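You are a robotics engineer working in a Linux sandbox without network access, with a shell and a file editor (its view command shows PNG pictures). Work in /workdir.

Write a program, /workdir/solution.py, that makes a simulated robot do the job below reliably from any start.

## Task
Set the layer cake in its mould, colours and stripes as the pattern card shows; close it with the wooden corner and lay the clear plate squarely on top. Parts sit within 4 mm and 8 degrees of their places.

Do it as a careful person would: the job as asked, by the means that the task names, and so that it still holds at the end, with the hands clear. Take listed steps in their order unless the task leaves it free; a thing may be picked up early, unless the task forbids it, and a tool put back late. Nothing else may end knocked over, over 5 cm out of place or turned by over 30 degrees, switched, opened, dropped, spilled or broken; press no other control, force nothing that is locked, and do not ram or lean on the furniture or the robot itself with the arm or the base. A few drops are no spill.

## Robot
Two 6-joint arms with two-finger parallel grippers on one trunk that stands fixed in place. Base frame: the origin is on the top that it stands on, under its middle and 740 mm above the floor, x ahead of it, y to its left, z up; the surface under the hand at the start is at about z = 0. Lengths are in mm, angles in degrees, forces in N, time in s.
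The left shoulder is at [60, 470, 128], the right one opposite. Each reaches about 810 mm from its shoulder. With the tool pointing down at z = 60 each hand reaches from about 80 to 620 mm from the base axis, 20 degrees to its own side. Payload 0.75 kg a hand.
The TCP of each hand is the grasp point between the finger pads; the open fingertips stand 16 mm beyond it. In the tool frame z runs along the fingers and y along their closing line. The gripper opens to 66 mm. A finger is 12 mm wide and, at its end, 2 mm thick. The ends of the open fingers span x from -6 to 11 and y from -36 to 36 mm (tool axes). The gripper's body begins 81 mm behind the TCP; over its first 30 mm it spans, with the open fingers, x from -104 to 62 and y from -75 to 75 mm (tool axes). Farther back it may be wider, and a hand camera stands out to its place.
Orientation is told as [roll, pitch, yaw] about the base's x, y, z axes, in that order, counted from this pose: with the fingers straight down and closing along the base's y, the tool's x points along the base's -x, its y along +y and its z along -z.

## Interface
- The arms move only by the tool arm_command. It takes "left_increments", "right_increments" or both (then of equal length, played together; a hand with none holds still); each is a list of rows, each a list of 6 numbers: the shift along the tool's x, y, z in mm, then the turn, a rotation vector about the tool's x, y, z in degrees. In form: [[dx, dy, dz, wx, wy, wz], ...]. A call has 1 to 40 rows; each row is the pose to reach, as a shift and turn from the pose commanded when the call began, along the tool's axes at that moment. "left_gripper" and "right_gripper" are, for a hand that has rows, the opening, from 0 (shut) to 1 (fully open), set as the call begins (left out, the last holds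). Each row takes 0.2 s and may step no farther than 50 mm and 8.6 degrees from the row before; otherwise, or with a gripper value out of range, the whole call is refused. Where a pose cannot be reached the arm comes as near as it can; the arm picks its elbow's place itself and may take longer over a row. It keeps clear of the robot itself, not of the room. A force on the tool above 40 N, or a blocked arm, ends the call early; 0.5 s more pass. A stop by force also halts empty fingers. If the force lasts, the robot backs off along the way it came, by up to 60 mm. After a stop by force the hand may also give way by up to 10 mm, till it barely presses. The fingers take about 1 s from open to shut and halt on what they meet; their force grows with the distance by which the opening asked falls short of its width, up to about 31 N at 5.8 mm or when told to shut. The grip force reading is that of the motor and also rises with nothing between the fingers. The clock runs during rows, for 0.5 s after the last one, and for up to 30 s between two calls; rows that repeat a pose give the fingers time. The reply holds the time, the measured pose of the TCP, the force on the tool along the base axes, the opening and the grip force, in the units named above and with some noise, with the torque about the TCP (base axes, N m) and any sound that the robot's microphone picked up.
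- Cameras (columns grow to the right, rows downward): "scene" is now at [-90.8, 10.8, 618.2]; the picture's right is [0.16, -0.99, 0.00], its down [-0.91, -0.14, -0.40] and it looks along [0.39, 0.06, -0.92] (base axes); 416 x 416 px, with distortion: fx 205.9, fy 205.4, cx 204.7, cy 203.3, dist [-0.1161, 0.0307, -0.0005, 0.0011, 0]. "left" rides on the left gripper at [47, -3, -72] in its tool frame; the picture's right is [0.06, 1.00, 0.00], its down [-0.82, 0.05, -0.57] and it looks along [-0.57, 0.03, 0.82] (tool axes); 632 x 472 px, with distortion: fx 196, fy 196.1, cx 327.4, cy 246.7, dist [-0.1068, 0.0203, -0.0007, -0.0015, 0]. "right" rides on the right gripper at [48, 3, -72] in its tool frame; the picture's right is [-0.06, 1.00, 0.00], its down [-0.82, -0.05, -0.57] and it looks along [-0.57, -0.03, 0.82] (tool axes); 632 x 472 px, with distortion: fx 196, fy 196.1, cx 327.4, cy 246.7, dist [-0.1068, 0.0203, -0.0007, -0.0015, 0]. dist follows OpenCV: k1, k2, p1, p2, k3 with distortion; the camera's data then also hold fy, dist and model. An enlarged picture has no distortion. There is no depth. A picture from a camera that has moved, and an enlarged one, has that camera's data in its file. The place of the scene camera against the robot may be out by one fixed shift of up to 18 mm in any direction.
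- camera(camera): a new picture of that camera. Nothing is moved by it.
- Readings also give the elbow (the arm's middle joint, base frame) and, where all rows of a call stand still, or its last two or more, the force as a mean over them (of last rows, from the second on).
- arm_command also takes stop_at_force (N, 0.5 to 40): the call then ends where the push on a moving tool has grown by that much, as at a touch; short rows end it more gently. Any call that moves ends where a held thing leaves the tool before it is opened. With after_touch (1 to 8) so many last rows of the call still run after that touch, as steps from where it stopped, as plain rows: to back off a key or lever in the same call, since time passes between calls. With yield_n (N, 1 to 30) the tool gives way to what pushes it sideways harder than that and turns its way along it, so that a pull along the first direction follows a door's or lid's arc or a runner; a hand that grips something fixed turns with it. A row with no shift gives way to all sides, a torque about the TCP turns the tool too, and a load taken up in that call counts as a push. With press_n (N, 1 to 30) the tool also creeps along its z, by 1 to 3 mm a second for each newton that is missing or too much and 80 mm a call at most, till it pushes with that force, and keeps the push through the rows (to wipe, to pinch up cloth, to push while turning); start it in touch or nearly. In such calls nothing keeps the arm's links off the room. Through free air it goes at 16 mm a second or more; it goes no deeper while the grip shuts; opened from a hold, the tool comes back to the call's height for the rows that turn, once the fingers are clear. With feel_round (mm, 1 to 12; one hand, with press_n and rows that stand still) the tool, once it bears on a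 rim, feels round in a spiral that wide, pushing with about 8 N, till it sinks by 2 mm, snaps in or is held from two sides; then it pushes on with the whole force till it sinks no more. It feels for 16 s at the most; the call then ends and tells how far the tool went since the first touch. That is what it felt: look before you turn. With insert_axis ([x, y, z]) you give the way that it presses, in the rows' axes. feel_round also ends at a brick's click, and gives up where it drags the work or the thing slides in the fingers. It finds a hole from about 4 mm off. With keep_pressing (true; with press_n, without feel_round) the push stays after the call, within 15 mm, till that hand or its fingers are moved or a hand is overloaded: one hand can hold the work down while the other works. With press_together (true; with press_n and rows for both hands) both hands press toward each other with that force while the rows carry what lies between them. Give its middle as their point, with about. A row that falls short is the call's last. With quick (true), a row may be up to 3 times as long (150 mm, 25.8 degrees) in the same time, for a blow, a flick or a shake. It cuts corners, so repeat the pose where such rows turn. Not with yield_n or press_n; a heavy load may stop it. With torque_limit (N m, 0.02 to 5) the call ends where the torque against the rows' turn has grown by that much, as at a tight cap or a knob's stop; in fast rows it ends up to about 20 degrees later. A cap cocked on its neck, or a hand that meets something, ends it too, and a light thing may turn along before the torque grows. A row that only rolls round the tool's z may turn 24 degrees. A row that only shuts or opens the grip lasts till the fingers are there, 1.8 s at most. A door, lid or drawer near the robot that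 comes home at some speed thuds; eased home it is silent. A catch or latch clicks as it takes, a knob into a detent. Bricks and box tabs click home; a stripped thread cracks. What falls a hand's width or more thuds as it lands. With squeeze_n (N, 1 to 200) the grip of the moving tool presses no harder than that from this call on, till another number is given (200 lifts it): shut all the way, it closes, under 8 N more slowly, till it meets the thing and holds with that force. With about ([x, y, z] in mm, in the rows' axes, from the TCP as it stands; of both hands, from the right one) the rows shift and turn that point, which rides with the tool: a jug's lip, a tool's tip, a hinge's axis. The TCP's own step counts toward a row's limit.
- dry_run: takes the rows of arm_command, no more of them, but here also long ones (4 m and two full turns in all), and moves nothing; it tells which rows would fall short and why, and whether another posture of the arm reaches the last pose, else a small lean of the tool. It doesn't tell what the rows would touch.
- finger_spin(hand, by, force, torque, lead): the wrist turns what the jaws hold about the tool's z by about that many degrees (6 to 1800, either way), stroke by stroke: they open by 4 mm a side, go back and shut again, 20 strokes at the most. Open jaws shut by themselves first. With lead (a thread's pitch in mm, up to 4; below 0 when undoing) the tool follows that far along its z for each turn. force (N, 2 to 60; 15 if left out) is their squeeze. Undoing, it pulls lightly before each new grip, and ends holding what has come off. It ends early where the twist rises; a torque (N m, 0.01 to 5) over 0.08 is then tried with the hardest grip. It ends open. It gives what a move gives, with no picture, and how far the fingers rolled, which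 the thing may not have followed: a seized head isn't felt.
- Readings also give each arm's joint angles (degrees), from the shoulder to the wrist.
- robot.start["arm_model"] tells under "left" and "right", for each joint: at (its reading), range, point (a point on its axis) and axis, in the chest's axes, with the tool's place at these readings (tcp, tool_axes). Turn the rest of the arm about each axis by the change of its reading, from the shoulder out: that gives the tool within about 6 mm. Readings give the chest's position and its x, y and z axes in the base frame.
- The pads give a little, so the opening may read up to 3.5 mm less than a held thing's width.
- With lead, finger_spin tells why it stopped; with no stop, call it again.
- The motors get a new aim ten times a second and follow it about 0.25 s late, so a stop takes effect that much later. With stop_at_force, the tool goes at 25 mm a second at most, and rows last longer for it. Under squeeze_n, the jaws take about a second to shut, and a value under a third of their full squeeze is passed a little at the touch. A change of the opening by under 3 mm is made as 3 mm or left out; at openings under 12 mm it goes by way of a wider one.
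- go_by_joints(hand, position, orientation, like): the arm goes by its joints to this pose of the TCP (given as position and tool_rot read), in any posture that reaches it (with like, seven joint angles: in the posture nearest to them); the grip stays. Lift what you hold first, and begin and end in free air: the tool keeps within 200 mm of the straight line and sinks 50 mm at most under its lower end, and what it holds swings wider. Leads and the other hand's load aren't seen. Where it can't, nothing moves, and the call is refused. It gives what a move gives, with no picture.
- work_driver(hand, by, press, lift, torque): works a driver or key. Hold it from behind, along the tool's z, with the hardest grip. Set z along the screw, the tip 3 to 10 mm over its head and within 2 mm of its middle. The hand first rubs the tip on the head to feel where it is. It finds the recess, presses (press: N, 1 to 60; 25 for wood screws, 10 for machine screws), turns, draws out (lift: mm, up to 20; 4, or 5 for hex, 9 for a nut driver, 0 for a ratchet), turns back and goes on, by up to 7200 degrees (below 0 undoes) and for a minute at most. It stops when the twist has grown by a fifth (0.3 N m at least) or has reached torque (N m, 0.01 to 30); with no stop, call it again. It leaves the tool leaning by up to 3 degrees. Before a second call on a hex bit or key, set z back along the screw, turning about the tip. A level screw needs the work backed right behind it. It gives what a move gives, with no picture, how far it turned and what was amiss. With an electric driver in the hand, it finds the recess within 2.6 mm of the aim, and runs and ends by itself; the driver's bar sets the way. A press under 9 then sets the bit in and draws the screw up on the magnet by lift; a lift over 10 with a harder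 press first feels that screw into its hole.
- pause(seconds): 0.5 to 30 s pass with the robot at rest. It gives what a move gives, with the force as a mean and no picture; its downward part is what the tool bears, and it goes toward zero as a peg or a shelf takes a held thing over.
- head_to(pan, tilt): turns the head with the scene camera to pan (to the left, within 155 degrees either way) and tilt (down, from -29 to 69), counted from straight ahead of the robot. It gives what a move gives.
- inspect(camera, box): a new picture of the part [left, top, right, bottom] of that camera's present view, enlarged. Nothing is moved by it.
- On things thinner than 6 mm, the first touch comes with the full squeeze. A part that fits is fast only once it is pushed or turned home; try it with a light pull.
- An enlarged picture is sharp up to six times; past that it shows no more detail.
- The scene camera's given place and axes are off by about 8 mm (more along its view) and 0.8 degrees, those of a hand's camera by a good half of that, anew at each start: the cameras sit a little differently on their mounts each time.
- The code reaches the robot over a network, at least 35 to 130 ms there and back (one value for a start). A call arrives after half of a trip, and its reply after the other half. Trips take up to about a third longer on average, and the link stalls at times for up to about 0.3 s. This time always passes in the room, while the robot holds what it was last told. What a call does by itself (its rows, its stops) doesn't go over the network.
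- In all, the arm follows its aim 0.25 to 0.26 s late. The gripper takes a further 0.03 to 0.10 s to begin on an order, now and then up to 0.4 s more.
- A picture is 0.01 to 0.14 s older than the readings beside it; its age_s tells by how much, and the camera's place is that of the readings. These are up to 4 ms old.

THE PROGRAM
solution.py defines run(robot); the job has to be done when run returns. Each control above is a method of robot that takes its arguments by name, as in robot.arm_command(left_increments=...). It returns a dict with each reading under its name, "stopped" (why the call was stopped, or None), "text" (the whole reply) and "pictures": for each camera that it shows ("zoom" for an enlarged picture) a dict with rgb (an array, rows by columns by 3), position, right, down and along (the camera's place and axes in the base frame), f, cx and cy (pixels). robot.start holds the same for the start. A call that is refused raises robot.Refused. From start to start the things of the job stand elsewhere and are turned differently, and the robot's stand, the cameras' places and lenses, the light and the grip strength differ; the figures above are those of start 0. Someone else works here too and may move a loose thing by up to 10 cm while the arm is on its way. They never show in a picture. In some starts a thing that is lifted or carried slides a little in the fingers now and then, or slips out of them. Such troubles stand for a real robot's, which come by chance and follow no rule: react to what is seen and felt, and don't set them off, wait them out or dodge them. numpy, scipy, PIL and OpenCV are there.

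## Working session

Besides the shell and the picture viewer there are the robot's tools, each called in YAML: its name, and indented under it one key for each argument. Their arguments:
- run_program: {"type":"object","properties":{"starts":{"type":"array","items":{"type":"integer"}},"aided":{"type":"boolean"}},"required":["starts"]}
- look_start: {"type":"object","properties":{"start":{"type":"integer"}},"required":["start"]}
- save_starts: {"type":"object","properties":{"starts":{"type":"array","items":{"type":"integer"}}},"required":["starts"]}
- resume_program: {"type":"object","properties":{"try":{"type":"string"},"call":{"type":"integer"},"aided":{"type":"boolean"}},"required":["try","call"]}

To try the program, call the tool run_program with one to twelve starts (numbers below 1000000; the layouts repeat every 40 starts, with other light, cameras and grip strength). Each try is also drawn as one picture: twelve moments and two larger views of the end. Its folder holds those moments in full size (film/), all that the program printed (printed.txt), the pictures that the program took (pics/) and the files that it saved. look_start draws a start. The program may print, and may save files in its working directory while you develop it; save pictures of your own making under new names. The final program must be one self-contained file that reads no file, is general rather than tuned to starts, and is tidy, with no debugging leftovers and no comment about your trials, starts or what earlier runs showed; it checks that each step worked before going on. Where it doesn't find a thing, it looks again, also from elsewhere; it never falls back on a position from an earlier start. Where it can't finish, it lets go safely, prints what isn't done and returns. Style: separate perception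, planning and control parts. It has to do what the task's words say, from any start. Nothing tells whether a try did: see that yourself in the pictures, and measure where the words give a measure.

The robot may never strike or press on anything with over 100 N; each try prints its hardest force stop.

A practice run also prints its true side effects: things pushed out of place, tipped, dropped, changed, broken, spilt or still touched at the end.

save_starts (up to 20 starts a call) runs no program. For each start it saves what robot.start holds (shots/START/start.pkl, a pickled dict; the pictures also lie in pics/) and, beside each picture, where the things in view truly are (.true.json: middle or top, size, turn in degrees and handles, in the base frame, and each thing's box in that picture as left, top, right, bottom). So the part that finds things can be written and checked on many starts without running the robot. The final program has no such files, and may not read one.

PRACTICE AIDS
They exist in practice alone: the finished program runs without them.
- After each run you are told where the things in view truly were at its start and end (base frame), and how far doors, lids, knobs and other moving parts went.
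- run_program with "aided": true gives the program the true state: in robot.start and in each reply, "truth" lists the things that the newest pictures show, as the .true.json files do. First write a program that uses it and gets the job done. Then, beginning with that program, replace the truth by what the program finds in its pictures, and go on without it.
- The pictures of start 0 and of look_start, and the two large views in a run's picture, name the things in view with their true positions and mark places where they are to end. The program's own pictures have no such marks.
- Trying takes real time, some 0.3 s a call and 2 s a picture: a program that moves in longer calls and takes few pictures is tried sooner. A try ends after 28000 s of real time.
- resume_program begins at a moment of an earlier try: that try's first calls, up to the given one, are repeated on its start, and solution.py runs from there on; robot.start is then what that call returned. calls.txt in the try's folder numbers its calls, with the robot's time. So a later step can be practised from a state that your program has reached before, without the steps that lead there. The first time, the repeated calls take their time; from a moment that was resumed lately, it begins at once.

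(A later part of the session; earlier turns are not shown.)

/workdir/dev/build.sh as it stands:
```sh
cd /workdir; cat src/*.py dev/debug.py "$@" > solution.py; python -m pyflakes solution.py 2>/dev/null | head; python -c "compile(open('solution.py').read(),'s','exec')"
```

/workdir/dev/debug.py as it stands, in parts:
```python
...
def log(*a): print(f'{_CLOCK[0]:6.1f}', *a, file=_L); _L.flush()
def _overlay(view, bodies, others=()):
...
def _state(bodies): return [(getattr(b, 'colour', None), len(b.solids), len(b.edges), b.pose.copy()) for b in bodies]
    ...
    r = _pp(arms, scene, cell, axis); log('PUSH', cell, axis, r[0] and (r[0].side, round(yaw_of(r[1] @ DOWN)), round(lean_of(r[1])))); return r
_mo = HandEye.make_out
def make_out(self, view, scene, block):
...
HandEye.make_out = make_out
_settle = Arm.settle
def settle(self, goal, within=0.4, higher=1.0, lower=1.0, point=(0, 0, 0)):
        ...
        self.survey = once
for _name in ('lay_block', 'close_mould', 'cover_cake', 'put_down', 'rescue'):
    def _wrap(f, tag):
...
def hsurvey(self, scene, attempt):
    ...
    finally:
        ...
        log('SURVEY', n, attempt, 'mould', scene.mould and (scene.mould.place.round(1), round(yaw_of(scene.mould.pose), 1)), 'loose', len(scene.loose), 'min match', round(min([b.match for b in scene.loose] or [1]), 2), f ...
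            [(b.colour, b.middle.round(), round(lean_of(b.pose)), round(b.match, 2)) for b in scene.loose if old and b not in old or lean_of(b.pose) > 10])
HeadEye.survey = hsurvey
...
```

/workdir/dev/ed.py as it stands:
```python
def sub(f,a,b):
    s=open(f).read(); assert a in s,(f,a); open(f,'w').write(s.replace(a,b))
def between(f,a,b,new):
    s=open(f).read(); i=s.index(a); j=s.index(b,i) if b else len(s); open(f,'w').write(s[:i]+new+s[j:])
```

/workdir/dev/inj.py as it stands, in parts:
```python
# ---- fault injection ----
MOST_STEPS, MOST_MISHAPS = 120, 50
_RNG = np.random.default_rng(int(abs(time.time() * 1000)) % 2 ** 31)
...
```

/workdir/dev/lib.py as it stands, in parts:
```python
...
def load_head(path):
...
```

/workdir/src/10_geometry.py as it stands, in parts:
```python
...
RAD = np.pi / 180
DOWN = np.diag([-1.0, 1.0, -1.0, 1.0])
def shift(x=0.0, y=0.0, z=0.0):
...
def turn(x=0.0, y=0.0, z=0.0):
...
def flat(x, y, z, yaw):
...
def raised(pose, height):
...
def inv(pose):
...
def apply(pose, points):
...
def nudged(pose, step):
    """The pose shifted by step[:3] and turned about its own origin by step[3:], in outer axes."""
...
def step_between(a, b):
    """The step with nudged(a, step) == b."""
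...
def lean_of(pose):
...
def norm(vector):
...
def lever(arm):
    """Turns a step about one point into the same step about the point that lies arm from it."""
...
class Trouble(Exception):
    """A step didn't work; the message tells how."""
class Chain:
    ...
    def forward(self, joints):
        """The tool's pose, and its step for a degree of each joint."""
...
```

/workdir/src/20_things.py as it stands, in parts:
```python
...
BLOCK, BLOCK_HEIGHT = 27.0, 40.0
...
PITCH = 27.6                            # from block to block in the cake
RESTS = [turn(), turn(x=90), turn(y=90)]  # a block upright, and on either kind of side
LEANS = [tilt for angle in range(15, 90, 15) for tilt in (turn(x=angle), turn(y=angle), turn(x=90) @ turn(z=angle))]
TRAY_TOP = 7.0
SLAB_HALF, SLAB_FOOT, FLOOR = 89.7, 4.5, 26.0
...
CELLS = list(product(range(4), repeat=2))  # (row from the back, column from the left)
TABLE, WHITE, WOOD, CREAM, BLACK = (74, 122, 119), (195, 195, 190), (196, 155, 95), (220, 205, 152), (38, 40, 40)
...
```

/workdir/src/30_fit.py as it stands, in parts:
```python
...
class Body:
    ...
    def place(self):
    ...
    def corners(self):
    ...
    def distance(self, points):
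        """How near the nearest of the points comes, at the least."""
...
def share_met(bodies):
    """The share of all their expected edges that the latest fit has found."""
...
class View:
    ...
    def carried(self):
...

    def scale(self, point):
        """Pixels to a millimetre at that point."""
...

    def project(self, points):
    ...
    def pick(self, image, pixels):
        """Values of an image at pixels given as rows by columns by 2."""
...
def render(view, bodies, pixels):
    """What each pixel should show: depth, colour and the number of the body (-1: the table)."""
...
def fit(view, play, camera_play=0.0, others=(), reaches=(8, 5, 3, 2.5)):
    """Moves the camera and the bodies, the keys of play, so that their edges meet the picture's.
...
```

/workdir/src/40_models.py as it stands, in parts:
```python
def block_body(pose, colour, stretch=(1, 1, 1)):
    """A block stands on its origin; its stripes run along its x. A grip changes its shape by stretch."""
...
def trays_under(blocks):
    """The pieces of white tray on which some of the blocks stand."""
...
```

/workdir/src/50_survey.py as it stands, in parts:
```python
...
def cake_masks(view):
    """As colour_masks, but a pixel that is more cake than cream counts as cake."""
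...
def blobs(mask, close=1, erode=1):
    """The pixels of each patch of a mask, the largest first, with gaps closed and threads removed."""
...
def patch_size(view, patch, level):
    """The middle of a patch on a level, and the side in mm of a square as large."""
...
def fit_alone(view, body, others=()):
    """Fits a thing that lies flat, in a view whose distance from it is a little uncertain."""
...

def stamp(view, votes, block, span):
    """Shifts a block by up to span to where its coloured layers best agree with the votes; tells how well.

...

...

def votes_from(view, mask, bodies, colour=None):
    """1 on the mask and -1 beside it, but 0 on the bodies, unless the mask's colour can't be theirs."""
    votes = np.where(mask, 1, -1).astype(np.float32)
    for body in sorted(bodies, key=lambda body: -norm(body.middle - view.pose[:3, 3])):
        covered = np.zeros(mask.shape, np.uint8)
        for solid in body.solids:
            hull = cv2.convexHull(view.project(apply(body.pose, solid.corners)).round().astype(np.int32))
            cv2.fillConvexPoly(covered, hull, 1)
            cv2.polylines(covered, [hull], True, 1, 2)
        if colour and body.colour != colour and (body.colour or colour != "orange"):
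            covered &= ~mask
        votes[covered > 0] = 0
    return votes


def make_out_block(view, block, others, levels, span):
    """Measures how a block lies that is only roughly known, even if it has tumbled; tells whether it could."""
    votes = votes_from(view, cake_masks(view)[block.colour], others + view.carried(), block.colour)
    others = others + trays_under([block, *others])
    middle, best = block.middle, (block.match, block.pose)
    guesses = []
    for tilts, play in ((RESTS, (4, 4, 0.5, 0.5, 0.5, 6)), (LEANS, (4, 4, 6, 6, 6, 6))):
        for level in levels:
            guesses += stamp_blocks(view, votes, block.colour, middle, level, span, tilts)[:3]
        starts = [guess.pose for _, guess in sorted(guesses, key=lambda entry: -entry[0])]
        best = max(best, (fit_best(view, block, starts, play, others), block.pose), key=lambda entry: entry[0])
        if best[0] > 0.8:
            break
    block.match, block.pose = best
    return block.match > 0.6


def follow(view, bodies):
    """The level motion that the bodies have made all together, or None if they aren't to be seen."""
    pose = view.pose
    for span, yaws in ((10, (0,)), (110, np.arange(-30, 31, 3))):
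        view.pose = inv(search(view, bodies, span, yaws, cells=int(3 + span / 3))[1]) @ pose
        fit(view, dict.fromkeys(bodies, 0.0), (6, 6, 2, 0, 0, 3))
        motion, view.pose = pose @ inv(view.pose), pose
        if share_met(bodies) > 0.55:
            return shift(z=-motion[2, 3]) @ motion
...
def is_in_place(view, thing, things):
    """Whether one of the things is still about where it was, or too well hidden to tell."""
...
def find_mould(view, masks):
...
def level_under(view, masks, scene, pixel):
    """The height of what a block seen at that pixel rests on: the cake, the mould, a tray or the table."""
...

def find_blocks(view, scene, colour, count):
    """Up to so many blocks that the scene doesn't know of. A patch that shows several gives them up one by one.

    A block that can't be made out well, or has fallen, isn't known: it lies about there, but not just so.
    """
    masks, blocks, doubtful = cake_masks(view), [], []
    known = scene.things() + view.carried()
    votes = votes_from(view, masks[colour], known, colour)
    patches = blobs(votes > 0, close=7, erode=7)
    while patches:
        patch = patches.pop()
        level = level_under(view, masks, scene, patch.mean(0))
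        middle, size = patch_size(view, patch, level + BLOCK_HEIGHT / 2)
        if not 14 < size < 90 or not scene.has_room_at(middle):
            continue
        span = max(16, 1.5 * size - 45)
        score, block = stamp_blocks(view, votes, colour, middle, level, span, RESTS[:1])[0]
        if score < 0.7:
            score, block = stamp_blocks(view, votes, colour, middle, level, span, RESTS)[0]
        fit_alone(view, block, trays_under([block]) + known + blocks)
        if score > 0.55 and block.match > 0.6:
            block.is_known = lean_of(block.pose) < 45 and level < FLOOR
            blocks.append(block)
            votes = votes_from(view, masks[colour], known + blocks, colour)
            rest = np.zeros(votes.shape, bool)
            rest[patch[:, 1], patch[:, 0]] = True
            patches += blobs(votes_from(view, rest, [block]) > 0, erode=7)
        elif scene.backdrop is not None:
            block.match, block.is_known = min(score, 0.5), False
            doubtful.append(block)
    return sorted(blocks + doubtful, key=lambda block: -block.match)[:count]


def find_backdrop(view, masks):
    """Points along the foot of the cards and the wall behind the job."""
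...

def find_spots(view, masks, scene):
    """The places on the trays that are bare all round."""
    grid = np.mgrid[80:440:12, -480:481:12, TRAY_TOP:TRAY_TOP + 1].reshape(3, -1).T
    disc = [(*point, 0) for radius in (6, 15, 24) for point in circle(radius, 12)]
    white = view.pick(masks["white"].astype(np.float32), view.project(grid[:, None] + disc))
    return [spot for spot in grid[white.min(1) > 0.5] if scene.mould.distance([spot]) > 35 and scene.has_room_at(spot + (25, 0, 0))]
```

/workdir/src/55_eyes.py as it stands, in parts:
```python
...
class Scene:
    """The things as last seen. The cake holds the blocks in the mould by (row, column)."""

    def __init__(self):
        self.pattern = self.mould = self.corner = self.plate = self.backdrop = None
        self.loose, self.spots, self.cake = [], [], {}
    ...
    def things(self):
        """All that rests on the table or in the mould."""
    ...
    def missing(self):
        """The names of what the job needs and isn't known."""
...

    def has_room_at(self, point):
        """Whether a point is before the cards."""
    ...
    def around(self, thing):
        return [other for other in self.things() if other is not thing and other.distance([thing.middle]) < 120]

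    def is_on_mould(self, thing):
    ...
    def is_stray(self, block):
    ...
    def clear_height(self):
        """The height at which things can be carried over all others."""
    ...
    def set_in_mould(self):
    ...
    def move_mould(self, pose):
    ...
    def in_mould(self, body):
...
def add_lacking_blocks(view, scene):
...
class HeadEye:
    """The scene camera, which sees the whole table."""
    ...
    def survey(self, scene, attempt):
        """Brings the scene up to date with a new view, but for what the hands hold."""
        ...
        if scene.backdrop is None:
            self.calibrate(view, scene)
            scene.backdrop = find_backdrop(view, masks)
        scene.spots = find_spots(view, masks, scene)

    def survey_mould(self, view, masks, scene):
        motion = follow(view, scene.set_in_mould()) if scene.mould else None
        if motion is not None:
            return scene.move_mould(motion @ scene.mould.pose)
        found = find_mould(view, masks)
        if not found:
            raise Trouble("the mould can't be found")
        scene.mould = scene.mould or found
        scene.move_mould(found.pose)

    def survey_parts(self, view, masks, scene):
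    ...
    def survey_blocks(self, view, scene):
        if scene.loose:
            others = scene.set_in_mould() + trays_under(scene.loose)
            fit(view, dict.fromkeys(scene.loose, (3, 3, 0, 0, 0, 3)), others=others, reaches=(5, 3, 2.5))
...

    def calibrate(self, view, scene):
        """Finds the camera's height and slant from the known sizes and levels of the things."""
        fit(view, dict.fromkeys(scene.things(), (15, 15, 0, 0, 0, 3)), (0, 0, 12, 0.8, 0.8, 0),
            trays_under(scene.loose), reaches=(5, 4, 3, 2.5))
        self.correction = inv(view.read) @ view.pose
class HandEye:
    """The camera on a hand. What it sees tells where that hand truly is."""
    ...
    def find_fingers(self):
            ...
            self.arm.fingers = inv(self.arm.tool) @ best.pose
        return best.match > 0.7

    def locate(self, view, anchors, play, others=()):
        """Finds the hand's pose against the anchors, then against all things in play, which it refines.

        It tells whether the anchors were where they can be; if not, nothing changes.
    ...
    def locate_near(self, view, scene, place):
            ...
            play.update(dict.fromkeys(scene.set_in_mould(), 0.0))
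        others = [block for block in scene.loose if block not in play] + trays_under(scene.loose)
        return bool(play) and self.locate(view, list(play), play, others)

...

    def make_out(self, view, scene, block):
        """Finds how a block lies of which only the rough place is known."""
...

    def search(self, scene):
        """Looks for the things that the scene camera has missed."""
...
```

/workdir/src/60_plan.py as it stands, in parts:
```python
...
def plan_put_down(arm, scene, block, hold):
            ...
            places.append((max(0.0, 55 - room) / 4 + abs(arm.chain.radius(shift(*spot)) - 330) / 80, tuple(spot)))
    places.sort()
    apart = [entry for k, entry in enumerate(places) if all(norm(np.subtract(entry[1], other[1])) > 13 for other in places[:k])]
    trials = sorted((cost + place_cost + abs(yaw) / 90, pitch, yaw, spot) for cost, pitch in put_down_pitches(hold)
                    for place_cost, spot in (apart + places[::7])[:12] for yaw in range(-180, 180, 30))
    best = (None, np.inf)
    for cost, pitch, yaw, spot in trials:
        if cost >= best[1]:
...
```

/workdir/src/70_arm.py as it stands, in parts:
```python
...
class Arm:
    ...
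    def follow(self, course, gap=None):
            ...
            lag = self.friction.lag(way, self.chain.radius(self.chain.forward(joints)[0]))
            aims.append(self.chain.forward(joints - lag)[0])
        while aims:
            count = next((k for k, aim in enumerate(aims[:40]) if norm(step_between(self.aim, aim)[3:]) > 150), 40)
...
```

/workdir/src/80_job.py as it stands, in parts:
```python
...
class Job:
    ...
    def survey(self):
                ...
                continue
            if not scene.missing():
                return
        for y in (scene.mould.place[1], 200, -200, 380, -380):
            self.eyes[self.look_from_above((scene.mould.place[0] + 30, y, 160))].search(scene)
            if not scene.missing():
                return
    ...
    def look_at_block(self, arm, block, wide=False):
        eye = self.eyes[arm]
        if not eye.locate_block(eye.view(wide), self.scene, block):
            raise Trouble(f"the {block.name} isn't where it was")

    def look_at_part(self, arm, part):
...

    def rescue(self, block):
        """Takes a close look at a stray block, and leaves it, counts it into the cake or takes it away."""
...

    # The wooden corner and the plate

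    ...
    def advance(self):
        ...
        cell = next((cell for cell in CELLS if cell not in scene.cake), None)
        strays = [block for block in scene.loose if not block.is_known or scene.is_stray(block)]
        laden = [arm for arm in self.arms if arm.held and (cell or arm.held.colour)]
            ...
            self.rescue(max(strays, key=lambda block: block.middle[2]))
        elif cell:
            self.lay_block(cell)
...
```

View /workdir/view/b.png

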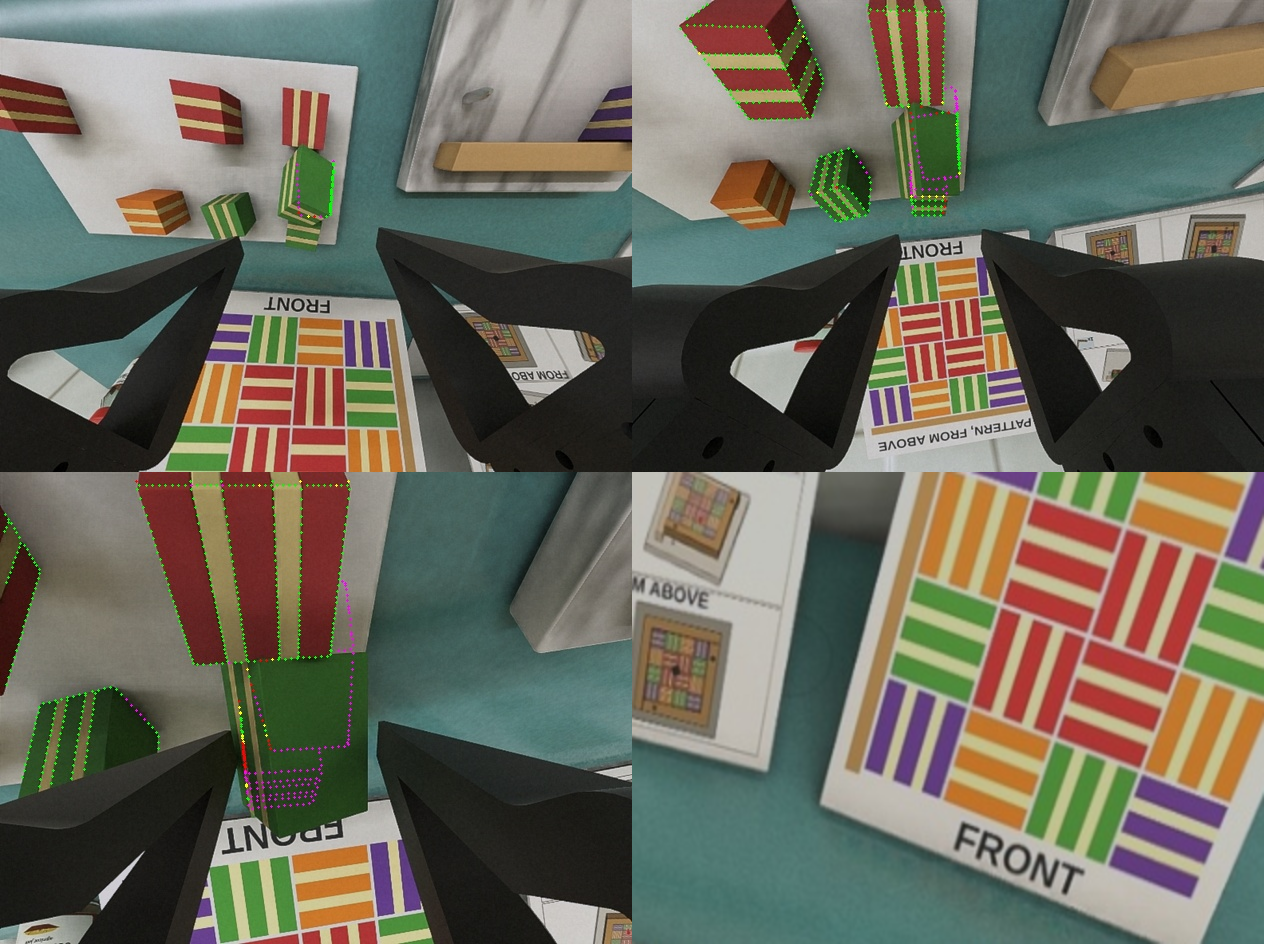

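```bash
cd /workdir && python - <<'EOF'
exec(open('dev/ed.py').read())
f='src/20_things.py'
between(f,'RESTS = [','TRAY_TOP =','')
f='src/30_fit.py'
sub(f,'''    def scale(self, point):''','''    def shrunk(self, factor):
        """The view's geometry with fewer pixels."""
        small = copy.copy(self)
        small.size = (self.size * factor).round().astype(int)
        small.f, small.centre = self.f * factor, (self.centre + 0.5) * factor - 0.5
        small.rgb = small.colour = np.empty((*small.size[::-1], 0))
        return small

    def scale(self, point):''')
sub(f,'''    return best



def align''','''    return best


def align''')
f='src/50_survey.py'
between(f,'def stamp(view, votes, block, span):','def follow(view, bodies):','''def votes_from(view, mask, bodies, colour=None):
    """1 on the mask and -1 beside it, but 0 on the bodies, unless the mask's colour can't be theirs."""
    votes = np.where(mask, 1, -1).astype(np.float32)
    for body in bodies:
        covered = np.zeros(mask.shape, np.uint8)
        for solid in body.solids:
            hull = cv2.convexHull(view.project(apply(body.pose, solid.corners)).round().astype(np.int32))
            cv2.fillConvexPoly(covered, hull, 1)
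            cv2.polylines(covered, [hull], True, 1, 2)
        if colour and body.colour != colour and (body.colour or colour != "orange"):
            covered &= ~mask
        votes[covered > 0] = 0
    return votes


def stamp(ballots, block, grid):
    """Shifts a block by that step of the grid at which its coloured layers agree best with the votes.

    Each ballot is a view and its votes. It tells how well they agree, from -1 to 1.
    """
    total, middle = np.zeros(grid.shape[:2]), block.middle
    for view, votes in ballots:
        part = view.around(block.corners(), 4)
        pixels = np.mgrid[:part.size[1], :part.size[0]][::-1].reshape(2, -1).T
        _, colour, owner = (layer.reshape(*part.size[::-1], -1) for layer in render(part, [block], pixels))
        covered = owner[..., 0] == 0
        coloured = covered & (np.abs(colour / colour.sum(2, keepdims=True) - np.divide(CREAM, sum(CREAM))).max(2) > 0.01)
        plain = cv2.dilate(covered.astype(np.uint8), np.ones((7, 7))).astype(bool) & ~coloured
        weights = (coloured / max(coloured.sum(), 1) - plain / max(plain.sum(), 1)).astype(np.float32)
        offsets = view.project(middle + grid) - view.project(middle)
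        wider = view.around(block.corners(), 5 + np.abs(offsets).max())
        scores = cv2.matchTemplate(votes[wider.window], weights, cv2.TM_CCORR)
        scores /= np.maximum(cv2.matchTemplate(np.abs(votes[wider.window]), np.abs(weights), cv2.TM_CCORR), 1.3)
        total += view.pick(scores, offsets + wider.centre - part.centre) / len(ballots)
    block.pose = shift(*grid.reshape(-1, 3)[total.argmax()]) @ block.pose
    return float(total.max())


def steps_within(span, height, pitch):
    """A grid of steps, as rows by columns by 3."""
    level, upward = np.arange(-span, span + 0.1, pitch), np.arange(-height, height + 0.1, pitch)
    return np.stack(np.meshgrid(level, level, upward), -1).reshape(len(level), -1, 3)


def stamp_all(ballots, block, poses, grid):
    """The poses to which stamping leads from those given, each with its score, the best first."""
    results = []
    for block.pose in poses:
        results.append((stamp(ballots, block, grid), block.pose))
    return sorted(results, key=lambda result: -result[0])


def tumbled_poses(middle):
    """A block's poses about its middle, in steps of about 15 degrees."""
    tilts = [turn(x=tilt) @ turn(z=spin) for tilt in range(0, 91, 15)
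             for spin in np.linspace(0, 180, max(1, round(12 * np.sin(tilt * RAD))), endpoint=False)]
    return [shift(*middle) @ turn(z=yaw) @ tilt @ shift(z=-BLOCK_HEIGHT / 2) for tilt in tilts for yaw in range(0, 360, 15)]


def make_out_block(views, block, others):
    """Measures how a block lies of which only the rough place is known; tells whether the views show it."""
    ballots = []
    for view in views:
        factor = min(1.0, 0.8 / view.scale(block.middle))
        votes = votes_from(view, cake_masks(view)[block.colour], others + view.carried(), block.colour)
        ballots.append((view.shrunk(factor), cv2.resize(votes, None, fx=factor, fy=factor, interpolation=cv2.INTER_AREA)))
    poses = tumbled_poses(block.middle)
    for grid, count in ((steps_within(36, 36, 4), 80), (steps_within(8, 8, 2), 8)):
        poses = [pose for _, pose in stamp_all(ballots, block, poses, grid)[:count]]
    others, results = others + trays_under(others), []
    for block.pose in poses:
        for reach, view in product((8, 5, 3), views):
            fit(view, {block: lever(block.place - block.middle) * (2, 2, 2, 5, 5, 5)}, others=others, reaches=(reach,))
        probes = [copy.copy(block) for _ in views]
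        for view, probe in zip(views, probes):
            fit(view, {probe: (0.5, 0.5, 0.5, 0, 0, 0)}, others=others, reaches=(3, 2.5))
        results.append((share_met(probes), stamp(ballots, block, steps_within(0, 0, 1)), block.pose))
    block.match, score, block.pose = max(results, key=lambda result: result[0] + result[1])
    return block.match > 0.6 and score > 0.55


''')
between(f,'def find_blocks(view, scene, colour, count):','def find_backdrop','''def find_blocks(view, scene, colour, count):
    """Up to so many blocks that the scene doesn't know of. A patch that shows several gives them up one by one.

    A block that doesn't plainly stand on a tray isn't known: it lies about there, but not just so.
    """
    masks, blocks, doubtful = cake_masks(view), [], []
    known = scene.things() + view.carried()
    votes = votes_from(view, masks[colour], known, colour)
    patches = blobs(votes > 0, close=7, erode=7)
    while patches:
        patch = patches.pop()
        level = level_under(view, masks, scene, patch.mean(0))
        middle, size = patch_size(view, patch, level + BLOCK_HEIGHT / 2)
        if not 14 < size < 90 or not scene.has_room_at(middle):
            continue
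        block, poses = block_body(np.eye(4), colour), [flat(*middle[:2], level, yaw) for yaw in range(0, 180, 10)]
        score, block.pose = stamp_all([(view, votes)], block, poses, steps_within(max(16, 1.5 * size - 45), 0, 1))[0]
        fit_alone(view, block, trays_under([block]) + known + blocks)
        block.is_known = score > 0.6 and block.match > 0.75 and level == TRAY_TOP
        if block.is_known:
            blocks.append(block)
            votes = votes_from(view, masks[colour], known + blocks, colour)
            rest = np.zeros(votes.shape, bool)
            rest[patch[:, 1], patch[:, 0]] = True
            patches += blobs(votes_from(view, rest, [block]) > 0, erode=7)
        else:
            block.pose = shift(*middle[:2], level)
            doubtful.append((min(size, 35) + 20 * score, block))
    return (blocks + [block for _, block in sorted(doubtful, key=lambda entry: -entry[0])])[:count]


''')
between(f,'''    white = view.pick(masks["white"]''',None,'''    white = masks["white"] & (view.rgb.min(2) > 0.6 * min(WHITE))
    is_bare = view.pick(white.astype(np.float32), view.project(grid[:, None] + disc)).min(1) > 0.5
    return [spot for spot in grid[is_bare] if scene.mould.distance([spot]) > 35 and scene.has_room_at(spot + (25, 0, 0))]
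''')
f='src/55_eyes.py'
sub(f,'''        found = find_mould(view, masks)
        if not found:
            raise Trouble("the mould can't be found")
        scene.mould = scene.mould or found
        scene.move_mould(found.pose)
''','''        believed = view.pose
        for rise in (0, 15, -15, 30, -30):
            view.pose = raised(believed, rise)
            found = find_mould(view, masks)
            if found:
                fit(view, {found: (15, 15, 0, 0, 0, 3)}, (0, 0, 15, 0, 0, 0), reaches=(6, 4, 3, 2.5))
                scene.mould = scene.mould or found
                return scene.move_mould(found.pose)
        raise Trouble("the mould can't be found")
''')
sub(f,'''    def survey_mould(self, view, masks, scene):
''','''    def survey_mould(self, view, masks, scene):
        """Follows the mould, or else finds it, and by its size the camera's true height."""
''')
between(f,'''        if scene.loose:
            others = scene.set_in_mould()''','''    def calibrate''','''        scene.loose = [block for block in scene.loose if block.is_known]
        if scene.loose:
            others = scene.set_in_mould() + trays_under(scene.loose)
            fit(view, dict.fromkeys(scene.loose, (3, 3, 0, 0, 0, 3)), others=others, reaches=(5, 3, 2.5))
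            scene.loose = [block for block in scene.loose if block.match > 0.6]
        add_lacking_blocks(view, scene)
        if not scene.closed and not scene.missing() and not scene.unknown():
            scene.cake = {cell: block for cell, block in scene.cake.items() if is_in_place(view, block, scene.things())}
            add_lacking_blocks(view, scene)

''')
sub(f,'''    def has_room_at(self, point):''','''    def unknown(self):
        """The blocks of which only the rough place is known."""
        return [block for block in self.loose if not block.is_known]

    def has_room_at(self, point):''')
sub(f,'''        return [other for other in self.things() if other is not thing and other.distance([thing.middle]) < 120]''',
'''        return [other for other in self.things()
                if other is not thing and other.is_known and other.distance([thing.middle]) < 120]''')
between(f,'''    def make_out(self, view, scene, block):''','''    def search(self, scene):''','')
sub(f,'''        others = [block for block in scene.loose if block not in play] + trays_under(scene.loose)
''','''        others = [block for block in scene.loose if block not in play] + trays_under(scene.loose)
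''')
sub(f,'''        fit(view, dict.fromkeys(scene.things(), (15, 15, 0, 0, 0, 3)), (0, 0, 12, 0.8, 0.8, 0),
            trays_under(scene.loose), reaches=(5, 4, 3, 2.5))''','''        play = {thing: (15, 15, 0, 0, 0, 3) for thing in scene.things() if thing.is_known}
        fit(view, play, (0, 0, 12, 0.8, 0.8, 0), trays_under(scene.loose), reaches=(5, 4, 3, 2.5))''')
f='src/70_arm.py'
sub(f,'''            aims.append(self.chain.forward(joints - lag)[0])
''','''            last, aim = aims[-1] if aims else self.aim, self.chain.forward(joints - lag)[0]
            step = step_between(last, aim)
            count = int(max(norm(step[:3]) / 48, norm(step[3:]) / 8.2)) + 1
            aims += [nudged(last, step * (k + 1) / count) for k in range(count)]
''')
f='src/80_job.py'
sub(f,'''            if not scene.missing():
                return
        for y in''','''            if scene.unknown() or not scene.missing():
                return
        for y in''')
sub(f,'''.search(scene)
            if not scene.missing():''','''.search(scene)
            if scene.unknown() or not scene.missing():''')
between(f,'''    def rescue(self, block):''','''    # The wooden corner and the plate''','''    def examine(self, block):
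        """Finds how a block lies by looking at it from three sides; forgets it if it can't be made out."""
        scene, views = self.scene, []
        arm = self.look_from_above((*block.middle[:2], max(scene.clear_height() + 25, block.middle[2] + 70)))
        over = arm.tip
        for aside in ((10, 50), (-40, 0), (10, -50)):
            tip = shift(*(over[:3, :2] @ aside)[:2]) @ over
            arm.move(tip if strain(arm, scene, tip, 0) < np.inf else over)
            views.append(self.eyes[arm].view(wide=True))
            self.eyes[arm].locate_near(views[-1], scene, block.place)
        block.is_known = make_out_block(views, block, scene.around(block))
        if not block.is_known:
            scene.loose.remove(block)
            return
        cell = next((cell for cell in CELLS if cell not in scene.cake and fits_cell(scene, block, cell)), None)
        if cell:
            scene.loose.remove(block)
            self.enter(arm, block, cell, [scene.in_mould(block)])
            self.push_home(cell)

''')
between(f,'''        strays = [block for block in scene.loose if not block.is_known''','''        elif cell:''','''        strays = [block for block in scene.loose if scene.is_stray(block)]
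        laden = [arm for arm in self.arms if arm.held and (cell or arm.held.colour)]
        if laden:
            self.put_down(laden[0])
            self.survey()
        elif scene.unknown():
            self.examine(scene.unknown()[0])
        elif strays:
            self.relay(max(strays, key=lambda block: block.middle[2]))
        elif scene.missing():
            raise Trouble(f"the {' and the '.join(scene.missing())} can't be made out")
''')
sub(f,'''        if not eye.locate_block(eye.view(wide), self.scene, block):
''','''        if not eye.locate_block(eye.view(wide), self.scene, block):
            block.is_known = False
''')
f='dev/debug.py'
between(f,'_mo = HandEye.make_out','_settle = Arm.settle','''_mo = make_out_block
def make_out_block(views, block, others):
    t = time.process_time(); was = block.middle
    pickle.dump(dict(views=[dict(rgb=np.clip(v.rgb, 0, 255).astype(np.uint8), f=v.f, centre=v.centre, pose=v.pose.copy(), riders=_state(v.carried()), gap=66) for v in views], block=_state([block])[0], others=_state(others)), open(f'looks/{views[0].n:03d}mo.pkl', 'wb'))
    ok = _mo(views, block, others)
    log('MAKEOUT', views[0].n, int(ok), block.name, was.round(), '->', block.middle.round(1), 'lean', round(lean_of(block.pose)), 'up', block.pose[2, :3], f'm={block.match:.2f} t={time.process_time() - t:.1f}')
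    cv2.imwrite(f'looks/{views[0].n:03d}mo.jpg', np.hstack([_overlay(v, [block], others) for v in views])); return ok
''')
sub(f,"'put_down', 'rescue'","'put_down', 'examine', 'relay'")
sub(f,"[(b.colour, b.middle.round(), round(lean_of(b.pose)), round(b.match, 2)) for b in scene.loose if old and b not in old or lean_of(b.pose) > 10]","[(b.colour, b.middle.round(), round(lean_of(b.pose)), round(b.match, 2), int(b.is_known)) for b in scene.loose if old and b not in old or lean_of(b.pose) > 10 or not b.is_known]")
sub('dev/inj.py','MOST_STEPS, MOST_MISHAPS = 120, 50','MOST_STEPS, MOST_MISHAPS = 120, 16')
EOF
cd dev; cat t13.py
```

```text
from lib import *
import time,lib
for s in range(12,24):
    f=sorted(glob.glob(f'../runs/021_start{s}/looks/*head.pkl'))[0][:-8]
    v,_=load_head(f); H=HeadEye(None); H.view=lambda a:v; sc=Scene(); t=time.time(); H.survey(sc,0)
    print(s,sc.missing(),len(sc.loose),min(b.match for b in sc.loose).__round__(2),[b.name for b in sc.loose if not b.is_known or sc.is_stray(b)],len(sc.spots),sc.plate.place.round(),round(time.time()-t,1))
```

```bash
cd /workdir/dev && cat > t13.py <<'EOF'
from lib import *
import time,lib
rng=np.random.default_rng(int(sys.argv[1]))
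runs=sorted(glob.glob('../runs/02[14]_start*'))[int(sys.argv[1])%2::2]
for r in runs:
    f=sorted(glob.glob(r+'/looks/*head.pkl'))[0][:-8]
    v,_=load_head(f); H=HeadEye(None); H.view=lambda a:v; sc=Scene(); t=time.time(); H.survey(sc,0)
    true=v.pose.copy()
    print(r[-7:],'cal',step_between(v.read,true)[2:5],sc.missing(),len(sc.loose),min(b.match for b in sc.loose).__round__(2),[b.name for b in sc.loose if not b.is_known or sc.is_stray(b)],len(sc.spots),np.array(sc.spots).min(0)[:2],round(time.time()-t,1))
    for dz in (-33,33,rng.uniform(-25,25)):
        v.pose=nudged(true,np.r_[rng.normal(0,8,2),dz,rng.normal(0,.8,3)]); sc=Scene(); t=time.time()
        try: H.survey(sc,0)
        except Trouble as e: print('    ',dz,e); continue
        d=step_between(true,v.pose)
        if sc.missing() or sc.unknown() or abs(d[2])>3: print('    ',round(dz),d[2:5],sc.missing(),[(b.name,b.place.round(),round(b.match,2)) for b in sc.unknown()],round(time.time()-t,1))
EOF
(python t13.py 0 > /tmp/a0.txt 2>&1 &) ; python t13.py 1 > /tmp/a1.txt 2>&1; sleep 20; cat /tmp/a0.txt /tmp/a1.txt | cut -c1-250
```

```text
Traceback (most recent call last):
  File "/workdir/dev/t13.py", line 9, in <module>
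    print(r[-7:],'cal',step_between(v.read,true)[2:5],sc.missing(),len(sc.loose),min(b.match for b in sc.loose).__round__(2),[b.name for b in sc.loose if not b.is_known or sc.is_stray(b)],len(sc.spots),np.array(sc.spots).min(0)[:2],round(time.time()-
                                                                                                                                                                                                          ~~~~~~~~~~~~~~~~~~~~~~^^^
ValueError: zero-size array to reduction operation minimum which has no identity
Traceback (most recent call last):
  File "/workdir/dev/t13.py", line 9, in <module>
    print(r[-7:],'cal',step_between(v.read,true)[2:5],sc.missing(),len(sc.loose),min(b.match for b in sc.loose).__round__(2),[b.name for b in sc.loose if not b.is_known or sc.is_stray(b)],len(sc.spots),np.array(sc.spots).min(0)[:2],round(time.time()-
                                                                                                                                                                                                          ~~~~~~~~~~~~~~~~~~~~~~^^^
ValueError: zero-size array to reduction operation minimum which has no identity
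```

```bash
cd /workdir && python - <<'EOF'
exec(open('dev/ed.py').read())
between('src/50_survey.py','''

def find_spots(''',None,'')
f='src/55_eyes.py'
sub(f,'''            scene.backdrop = find_backdrop(view, masks)
        scene.spots = find_spots(view, masks, scene)
''','''            scene.backdrop = find_backdrop(view, masks)
            scene.spots = [block.place.copy() for block in scene.loose if block.is_known]
''')
sub(f,'''    """The things as last seen. The cake holds the blocks in the mould by (row, column)."""''','''    """The things as last seen. The cake holds the blocks in the mould by (row, column).

    The spots are the places on the trays where the blocks stood at first.
    """''')
f='src/60_plan.py'
between(f,'''    places.sort()
''','''    best = (None, np.inf)
    for cost, pitch, yaw, spot in trials:''','''    trials = sorted((cost + place_cost + abs(yaw) / 90, pitch, yaw, spot) for cost, pitch in put_down_pitches(hold)
                    for place_cost, spot in places for yaw in range(-180, 180, 30))
''')
EOF
tail -5 src/50_survey.py; cd dev; (python t13.py 0 > /tmp/a0.txt 2>&1 &) ; python t13.py 1 > /tmp/a1.txt 2>&1; sleep 20; cat /tmp/a0.txt /tmp/a1.txt | cut -c1-250
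```

```text
    patch = blobs(masks["white"], erode=9)[0]
    lowest = np.zeros(view.size[0])
    np.maximum.at(lowest, patch[:, 0], patch[:, 1])
    columns = np.flatnonzero(lowest)[::8]
    return view.on_level(np.c_[columns, lowest[columns]], 0.0)
start12 cal [-5.83 -0.29  0.17] [] 16 0.93 [] 16 [ 222.12 -289.73] 5.5
start14 cal [-5.5  -0.31 -0.04] [] 16 0.86 [] 16 [ 180.71 -338.63] 4.0
     33 [-0.96 -0.02 -0.19] [] [('orange block', array([306., 343.,   7.]), 0.7), ('orange block', array([237., 349.,   7.]), 0.74), ('green block', array([318., 478.,   7.]), 0.62), ('purple block', array([249., 484.,   7.]), 0.68), ('purple block',
     18 [-3.22 -0.19 -0.53] [] [('orange block', array([309., 332.,   7.]), 0.75), ('orange block', array([239., 336.,   7.]), 0.73), ('green block', array([319., 465.,   7.]), 0.72), ('purple block', array([314., 398.,   7.]), 0.74)] 4.4
start16 cal [-11.81  -0.1    0.51] [] 16 0.94 [] 16 [ 174.44 -320.84] 6.3
     33 [ 3.52 -0.46  0.76] [] [] 5.1
     -18 [ 3.48 -0.11  0.77] [] [] 5.1
start18 cal [3.49 0.07 0.68] [] 16 0.86 [] 16 [ 195.49 -329.33] 4.5
     33 [1.65 0.25 0.15] [] [('green block', array([270., 443.,   7.]), 0.74)] 5.2
     -21 [ 5.08 -0.32  0.7 ] [] [] 4.7
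start20 cal [10.   -0.3   0.07] [] 16 0.89 [] 16 [ 204.03 -418.55] 4.3
start22 cal [-8.92 -0.18 -0.  ] [] 16 0.93 [] 16 [ 199.36 -320.16] 4.7
start24 cal [23.86 -0.12 -0.32] [] 16 0.93 [] 16 [ 207.42 -331.51] 6.4
     33 [-3.78  0.26 -0.7 ] [] [] 7.9
start26 cal [ 1.53  0.46 -0.02] [] 16 0.79 [] 16 [ 185.1  -378.87] 4.7
     33 [ 1.01  0.49 -0.03] [] [('purple block', array([375., 328.,   7.]), 0.74)] 6.1
     13 [-4.26 -0.13 -0.72] [] [] 6.2
start13 cal [-1.86 -0.06  0.34] [] 16 0.91 [] 16 [ 211.97 -337.25] 4.9
start15 cal [-7.85 -0.    0.74] [] 16 0.86 [] 16 [ 228.04 -268.75] 4.1
     33 [-2.97 -0.87 -0.51] [] [('green block', array([333., 430.,   7.]), 0.69)] 6.1
     -18 [6.   0.14 0.97] [] [] 4.9
start17 cal [ 1.64 -0.05  0.21] [] 16 0.8 [] 16 [ 228.03 -343.16] 4.7
start19 cal [-5.35  0.22  0.57] [] 16 0.9 [] 16 [ 182.67 -310.95] 4.3
start21 cal [-9.2  -0.08  0.31] [] 16 0.94 [] 16 [ 230.87 -422.17] 5.0
     -33 [-0.52  0.01 -0.04] [] [('red block', array([ 225., -387.,    7.]), 0.69), ('orange block', array([ 293., -333.,    7.]), 0.74), ('green block', array([311., 275.,   7.]), 0.61), ('green block', array([ 289., -392.,    7.]), 0.58), ('green b
start23 cal [ 9.2  -0.2   0.54] [] 16 0.94 [] 16 [ 185.76 -433.28] 5.7
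     -13 [ 3.81 -0.04  0.6 ] [] [] 5.5
start25 cal [-8.28 -0.25  0.36] [] 16 0.95 [] 16 [ 186.25 -328.56] 5.8
start27 cal [-0.16 -0.56  0.27] [] 16 0.89 [] 16 [ 231.1  -328.85] 4.5
```

```bash
cd /workdir && python - <<'EOF'
exec(open('dev/ed.py').read())
sub('src/55_eyes.py','''            self.calibrate(view, scene)
''','''            self.calibrate(view, scene)
            self.survey_blocks(view, scene)
''')
EOF
cat > dev/x.py <<'EOF'

def run(robot):
    job = Job(robot); job.prepare(); job.survey(); scene = job.scene; rng = np.random.default_rng(1); out = []
    for arm in job.arms:
        s = 1 if arm.side == 'left' else -1; n = 0
        while n < 260:
            tip = shift(rng.uniform(100, 400), s * rng.uniform(-150, 500), rng.uniform(15, 45)) @ turn(z=rng.uniform(-180, 180)) @ turn(y=rng.choice([0, 20, -20, 35, -35, 45, -45, 45, -45])) @ DOWN
            if strain(arm, scene, tip, 80) == np.inf: continue
            try: course = arm.course([raised(tip, 80), tip], 300)
            except Trouble: continue
            n += 1; idx = np.unique(np.linspace(1, len(course) - 1, 14).astype(int))
            aims = [arm.chain.forward(course[k])[0] for k in idx]
            try: r = robot.dry_run(**{arm.side + '_increments': [step_between(np.eye(4), inv(arm.aim) @ a).tolist() for a in aims]})
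            except robot.Refused as e: r = dict(text='REFUSED ' + str(e))
            out.append((arm.side, tip, [course[k] for k in idx], r['text']))
    pickle.dump(out, open('dry.pkl', 'wb'))
EOF
sh dev/build.sh dev/x.py
```

```text
(no output)
```

run_program:
  starts: [24]

```text
start 24: the program ran to its end; ended at 75 s after 535 calls; force stops 0; side effects: none; picture: runs/025_start24/film.png
truly, at the start (base frame, mm): cake mould middle [185.0, 32.0, 26.0], turned -93.0 degrees; striped cake block middle [274.0, 360.0, 27.0], turned 18.0 degrees; striped cake block middle [267.0, -337.0, 27.0], turned -91.0 degrees; striped cake block middle [364.0, 250.0, 27.0], turned -80.0 degrees; striped cake block middle [261.0, 422.0, 27.0], turned 21.0 degrees; striped cake block middle [351.0, 312.0, 27.0], turned -75.0 degrees; striped cake block middle [215.0, -205.0, 27.0], turned -100.0 degrees; striped cake block middle [299.0, 237.0, 27.0], turned 15.0 degrees; striped cake block middle [281.0, -212.0, 27.0], turned 3.0 degrees; striped cake block middle [287.0, -149.0, 27.0], turned -102.0 degrees; striped cake block middle [201.0, -330.0, 27.0], turned -102.0 degrees; striped cake block middle [222.0, -142.0, 27.0], turned -9.0 degrees; striped cake block middle [274.0, -274.0, 27.0], turned -97.0 degrees; striped cake block middle [339.0, 373.0, 27.0], turned -71.0 degrees; striped cake block middle [287.0, 298.0, 27.0], turned -70.0 degrees; striped cake block middle [326.0, 435.0, 27.0], turned -74.0 degrees
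truly, at the end (base frame, mm): cake mould middle [185.0, 32.0, 26.0], turned -93.0 degrees; striped cake block middle [274.0, 360.0, 27.0], turned 18.0 degrees; striped cake block middle [267.0, -337.0, 27.0], turned -91.0 degrees; striped cake block middle [364.0, 250.0, 27.0], turned -80.0 degrees; striped cake block middle [261.0, 422.0, 27.0], turned 21.0 degrees; striped cake block middle [351.0, 312.0, 27.0], turned -75.0 degrees; striped cake block middle [215.0, -205.0, 27.0], turned -100.0 degrees; striped cake block middle [299.0, 237.0, 27.0], turned 15.0 degrees; striped cake block middle [281.0, -212.0, 27.0], turned 3.0 degrees; striped cake block middle [287.0, -149.0, 27.0], turned -102.0 degrees; striped cake block middle [201.0, -330.0, 27.0], turned -102.0 degrees; striped cake block middle [222.0, -142.0, 27.0], turned -9.0 degrees; striped cake block middle [274.0, -274.0, 27.0], turned -97.0 degrees; striped cake block middle [339.0, 373.0, 27.0], turned -71.0 degrees; striped cake block middle [287.0, 298.0, 27.0], turned -70.0 degrees; striped cake block middle [326.0, 435.0, 27.0], turned -74.0 degrees
```

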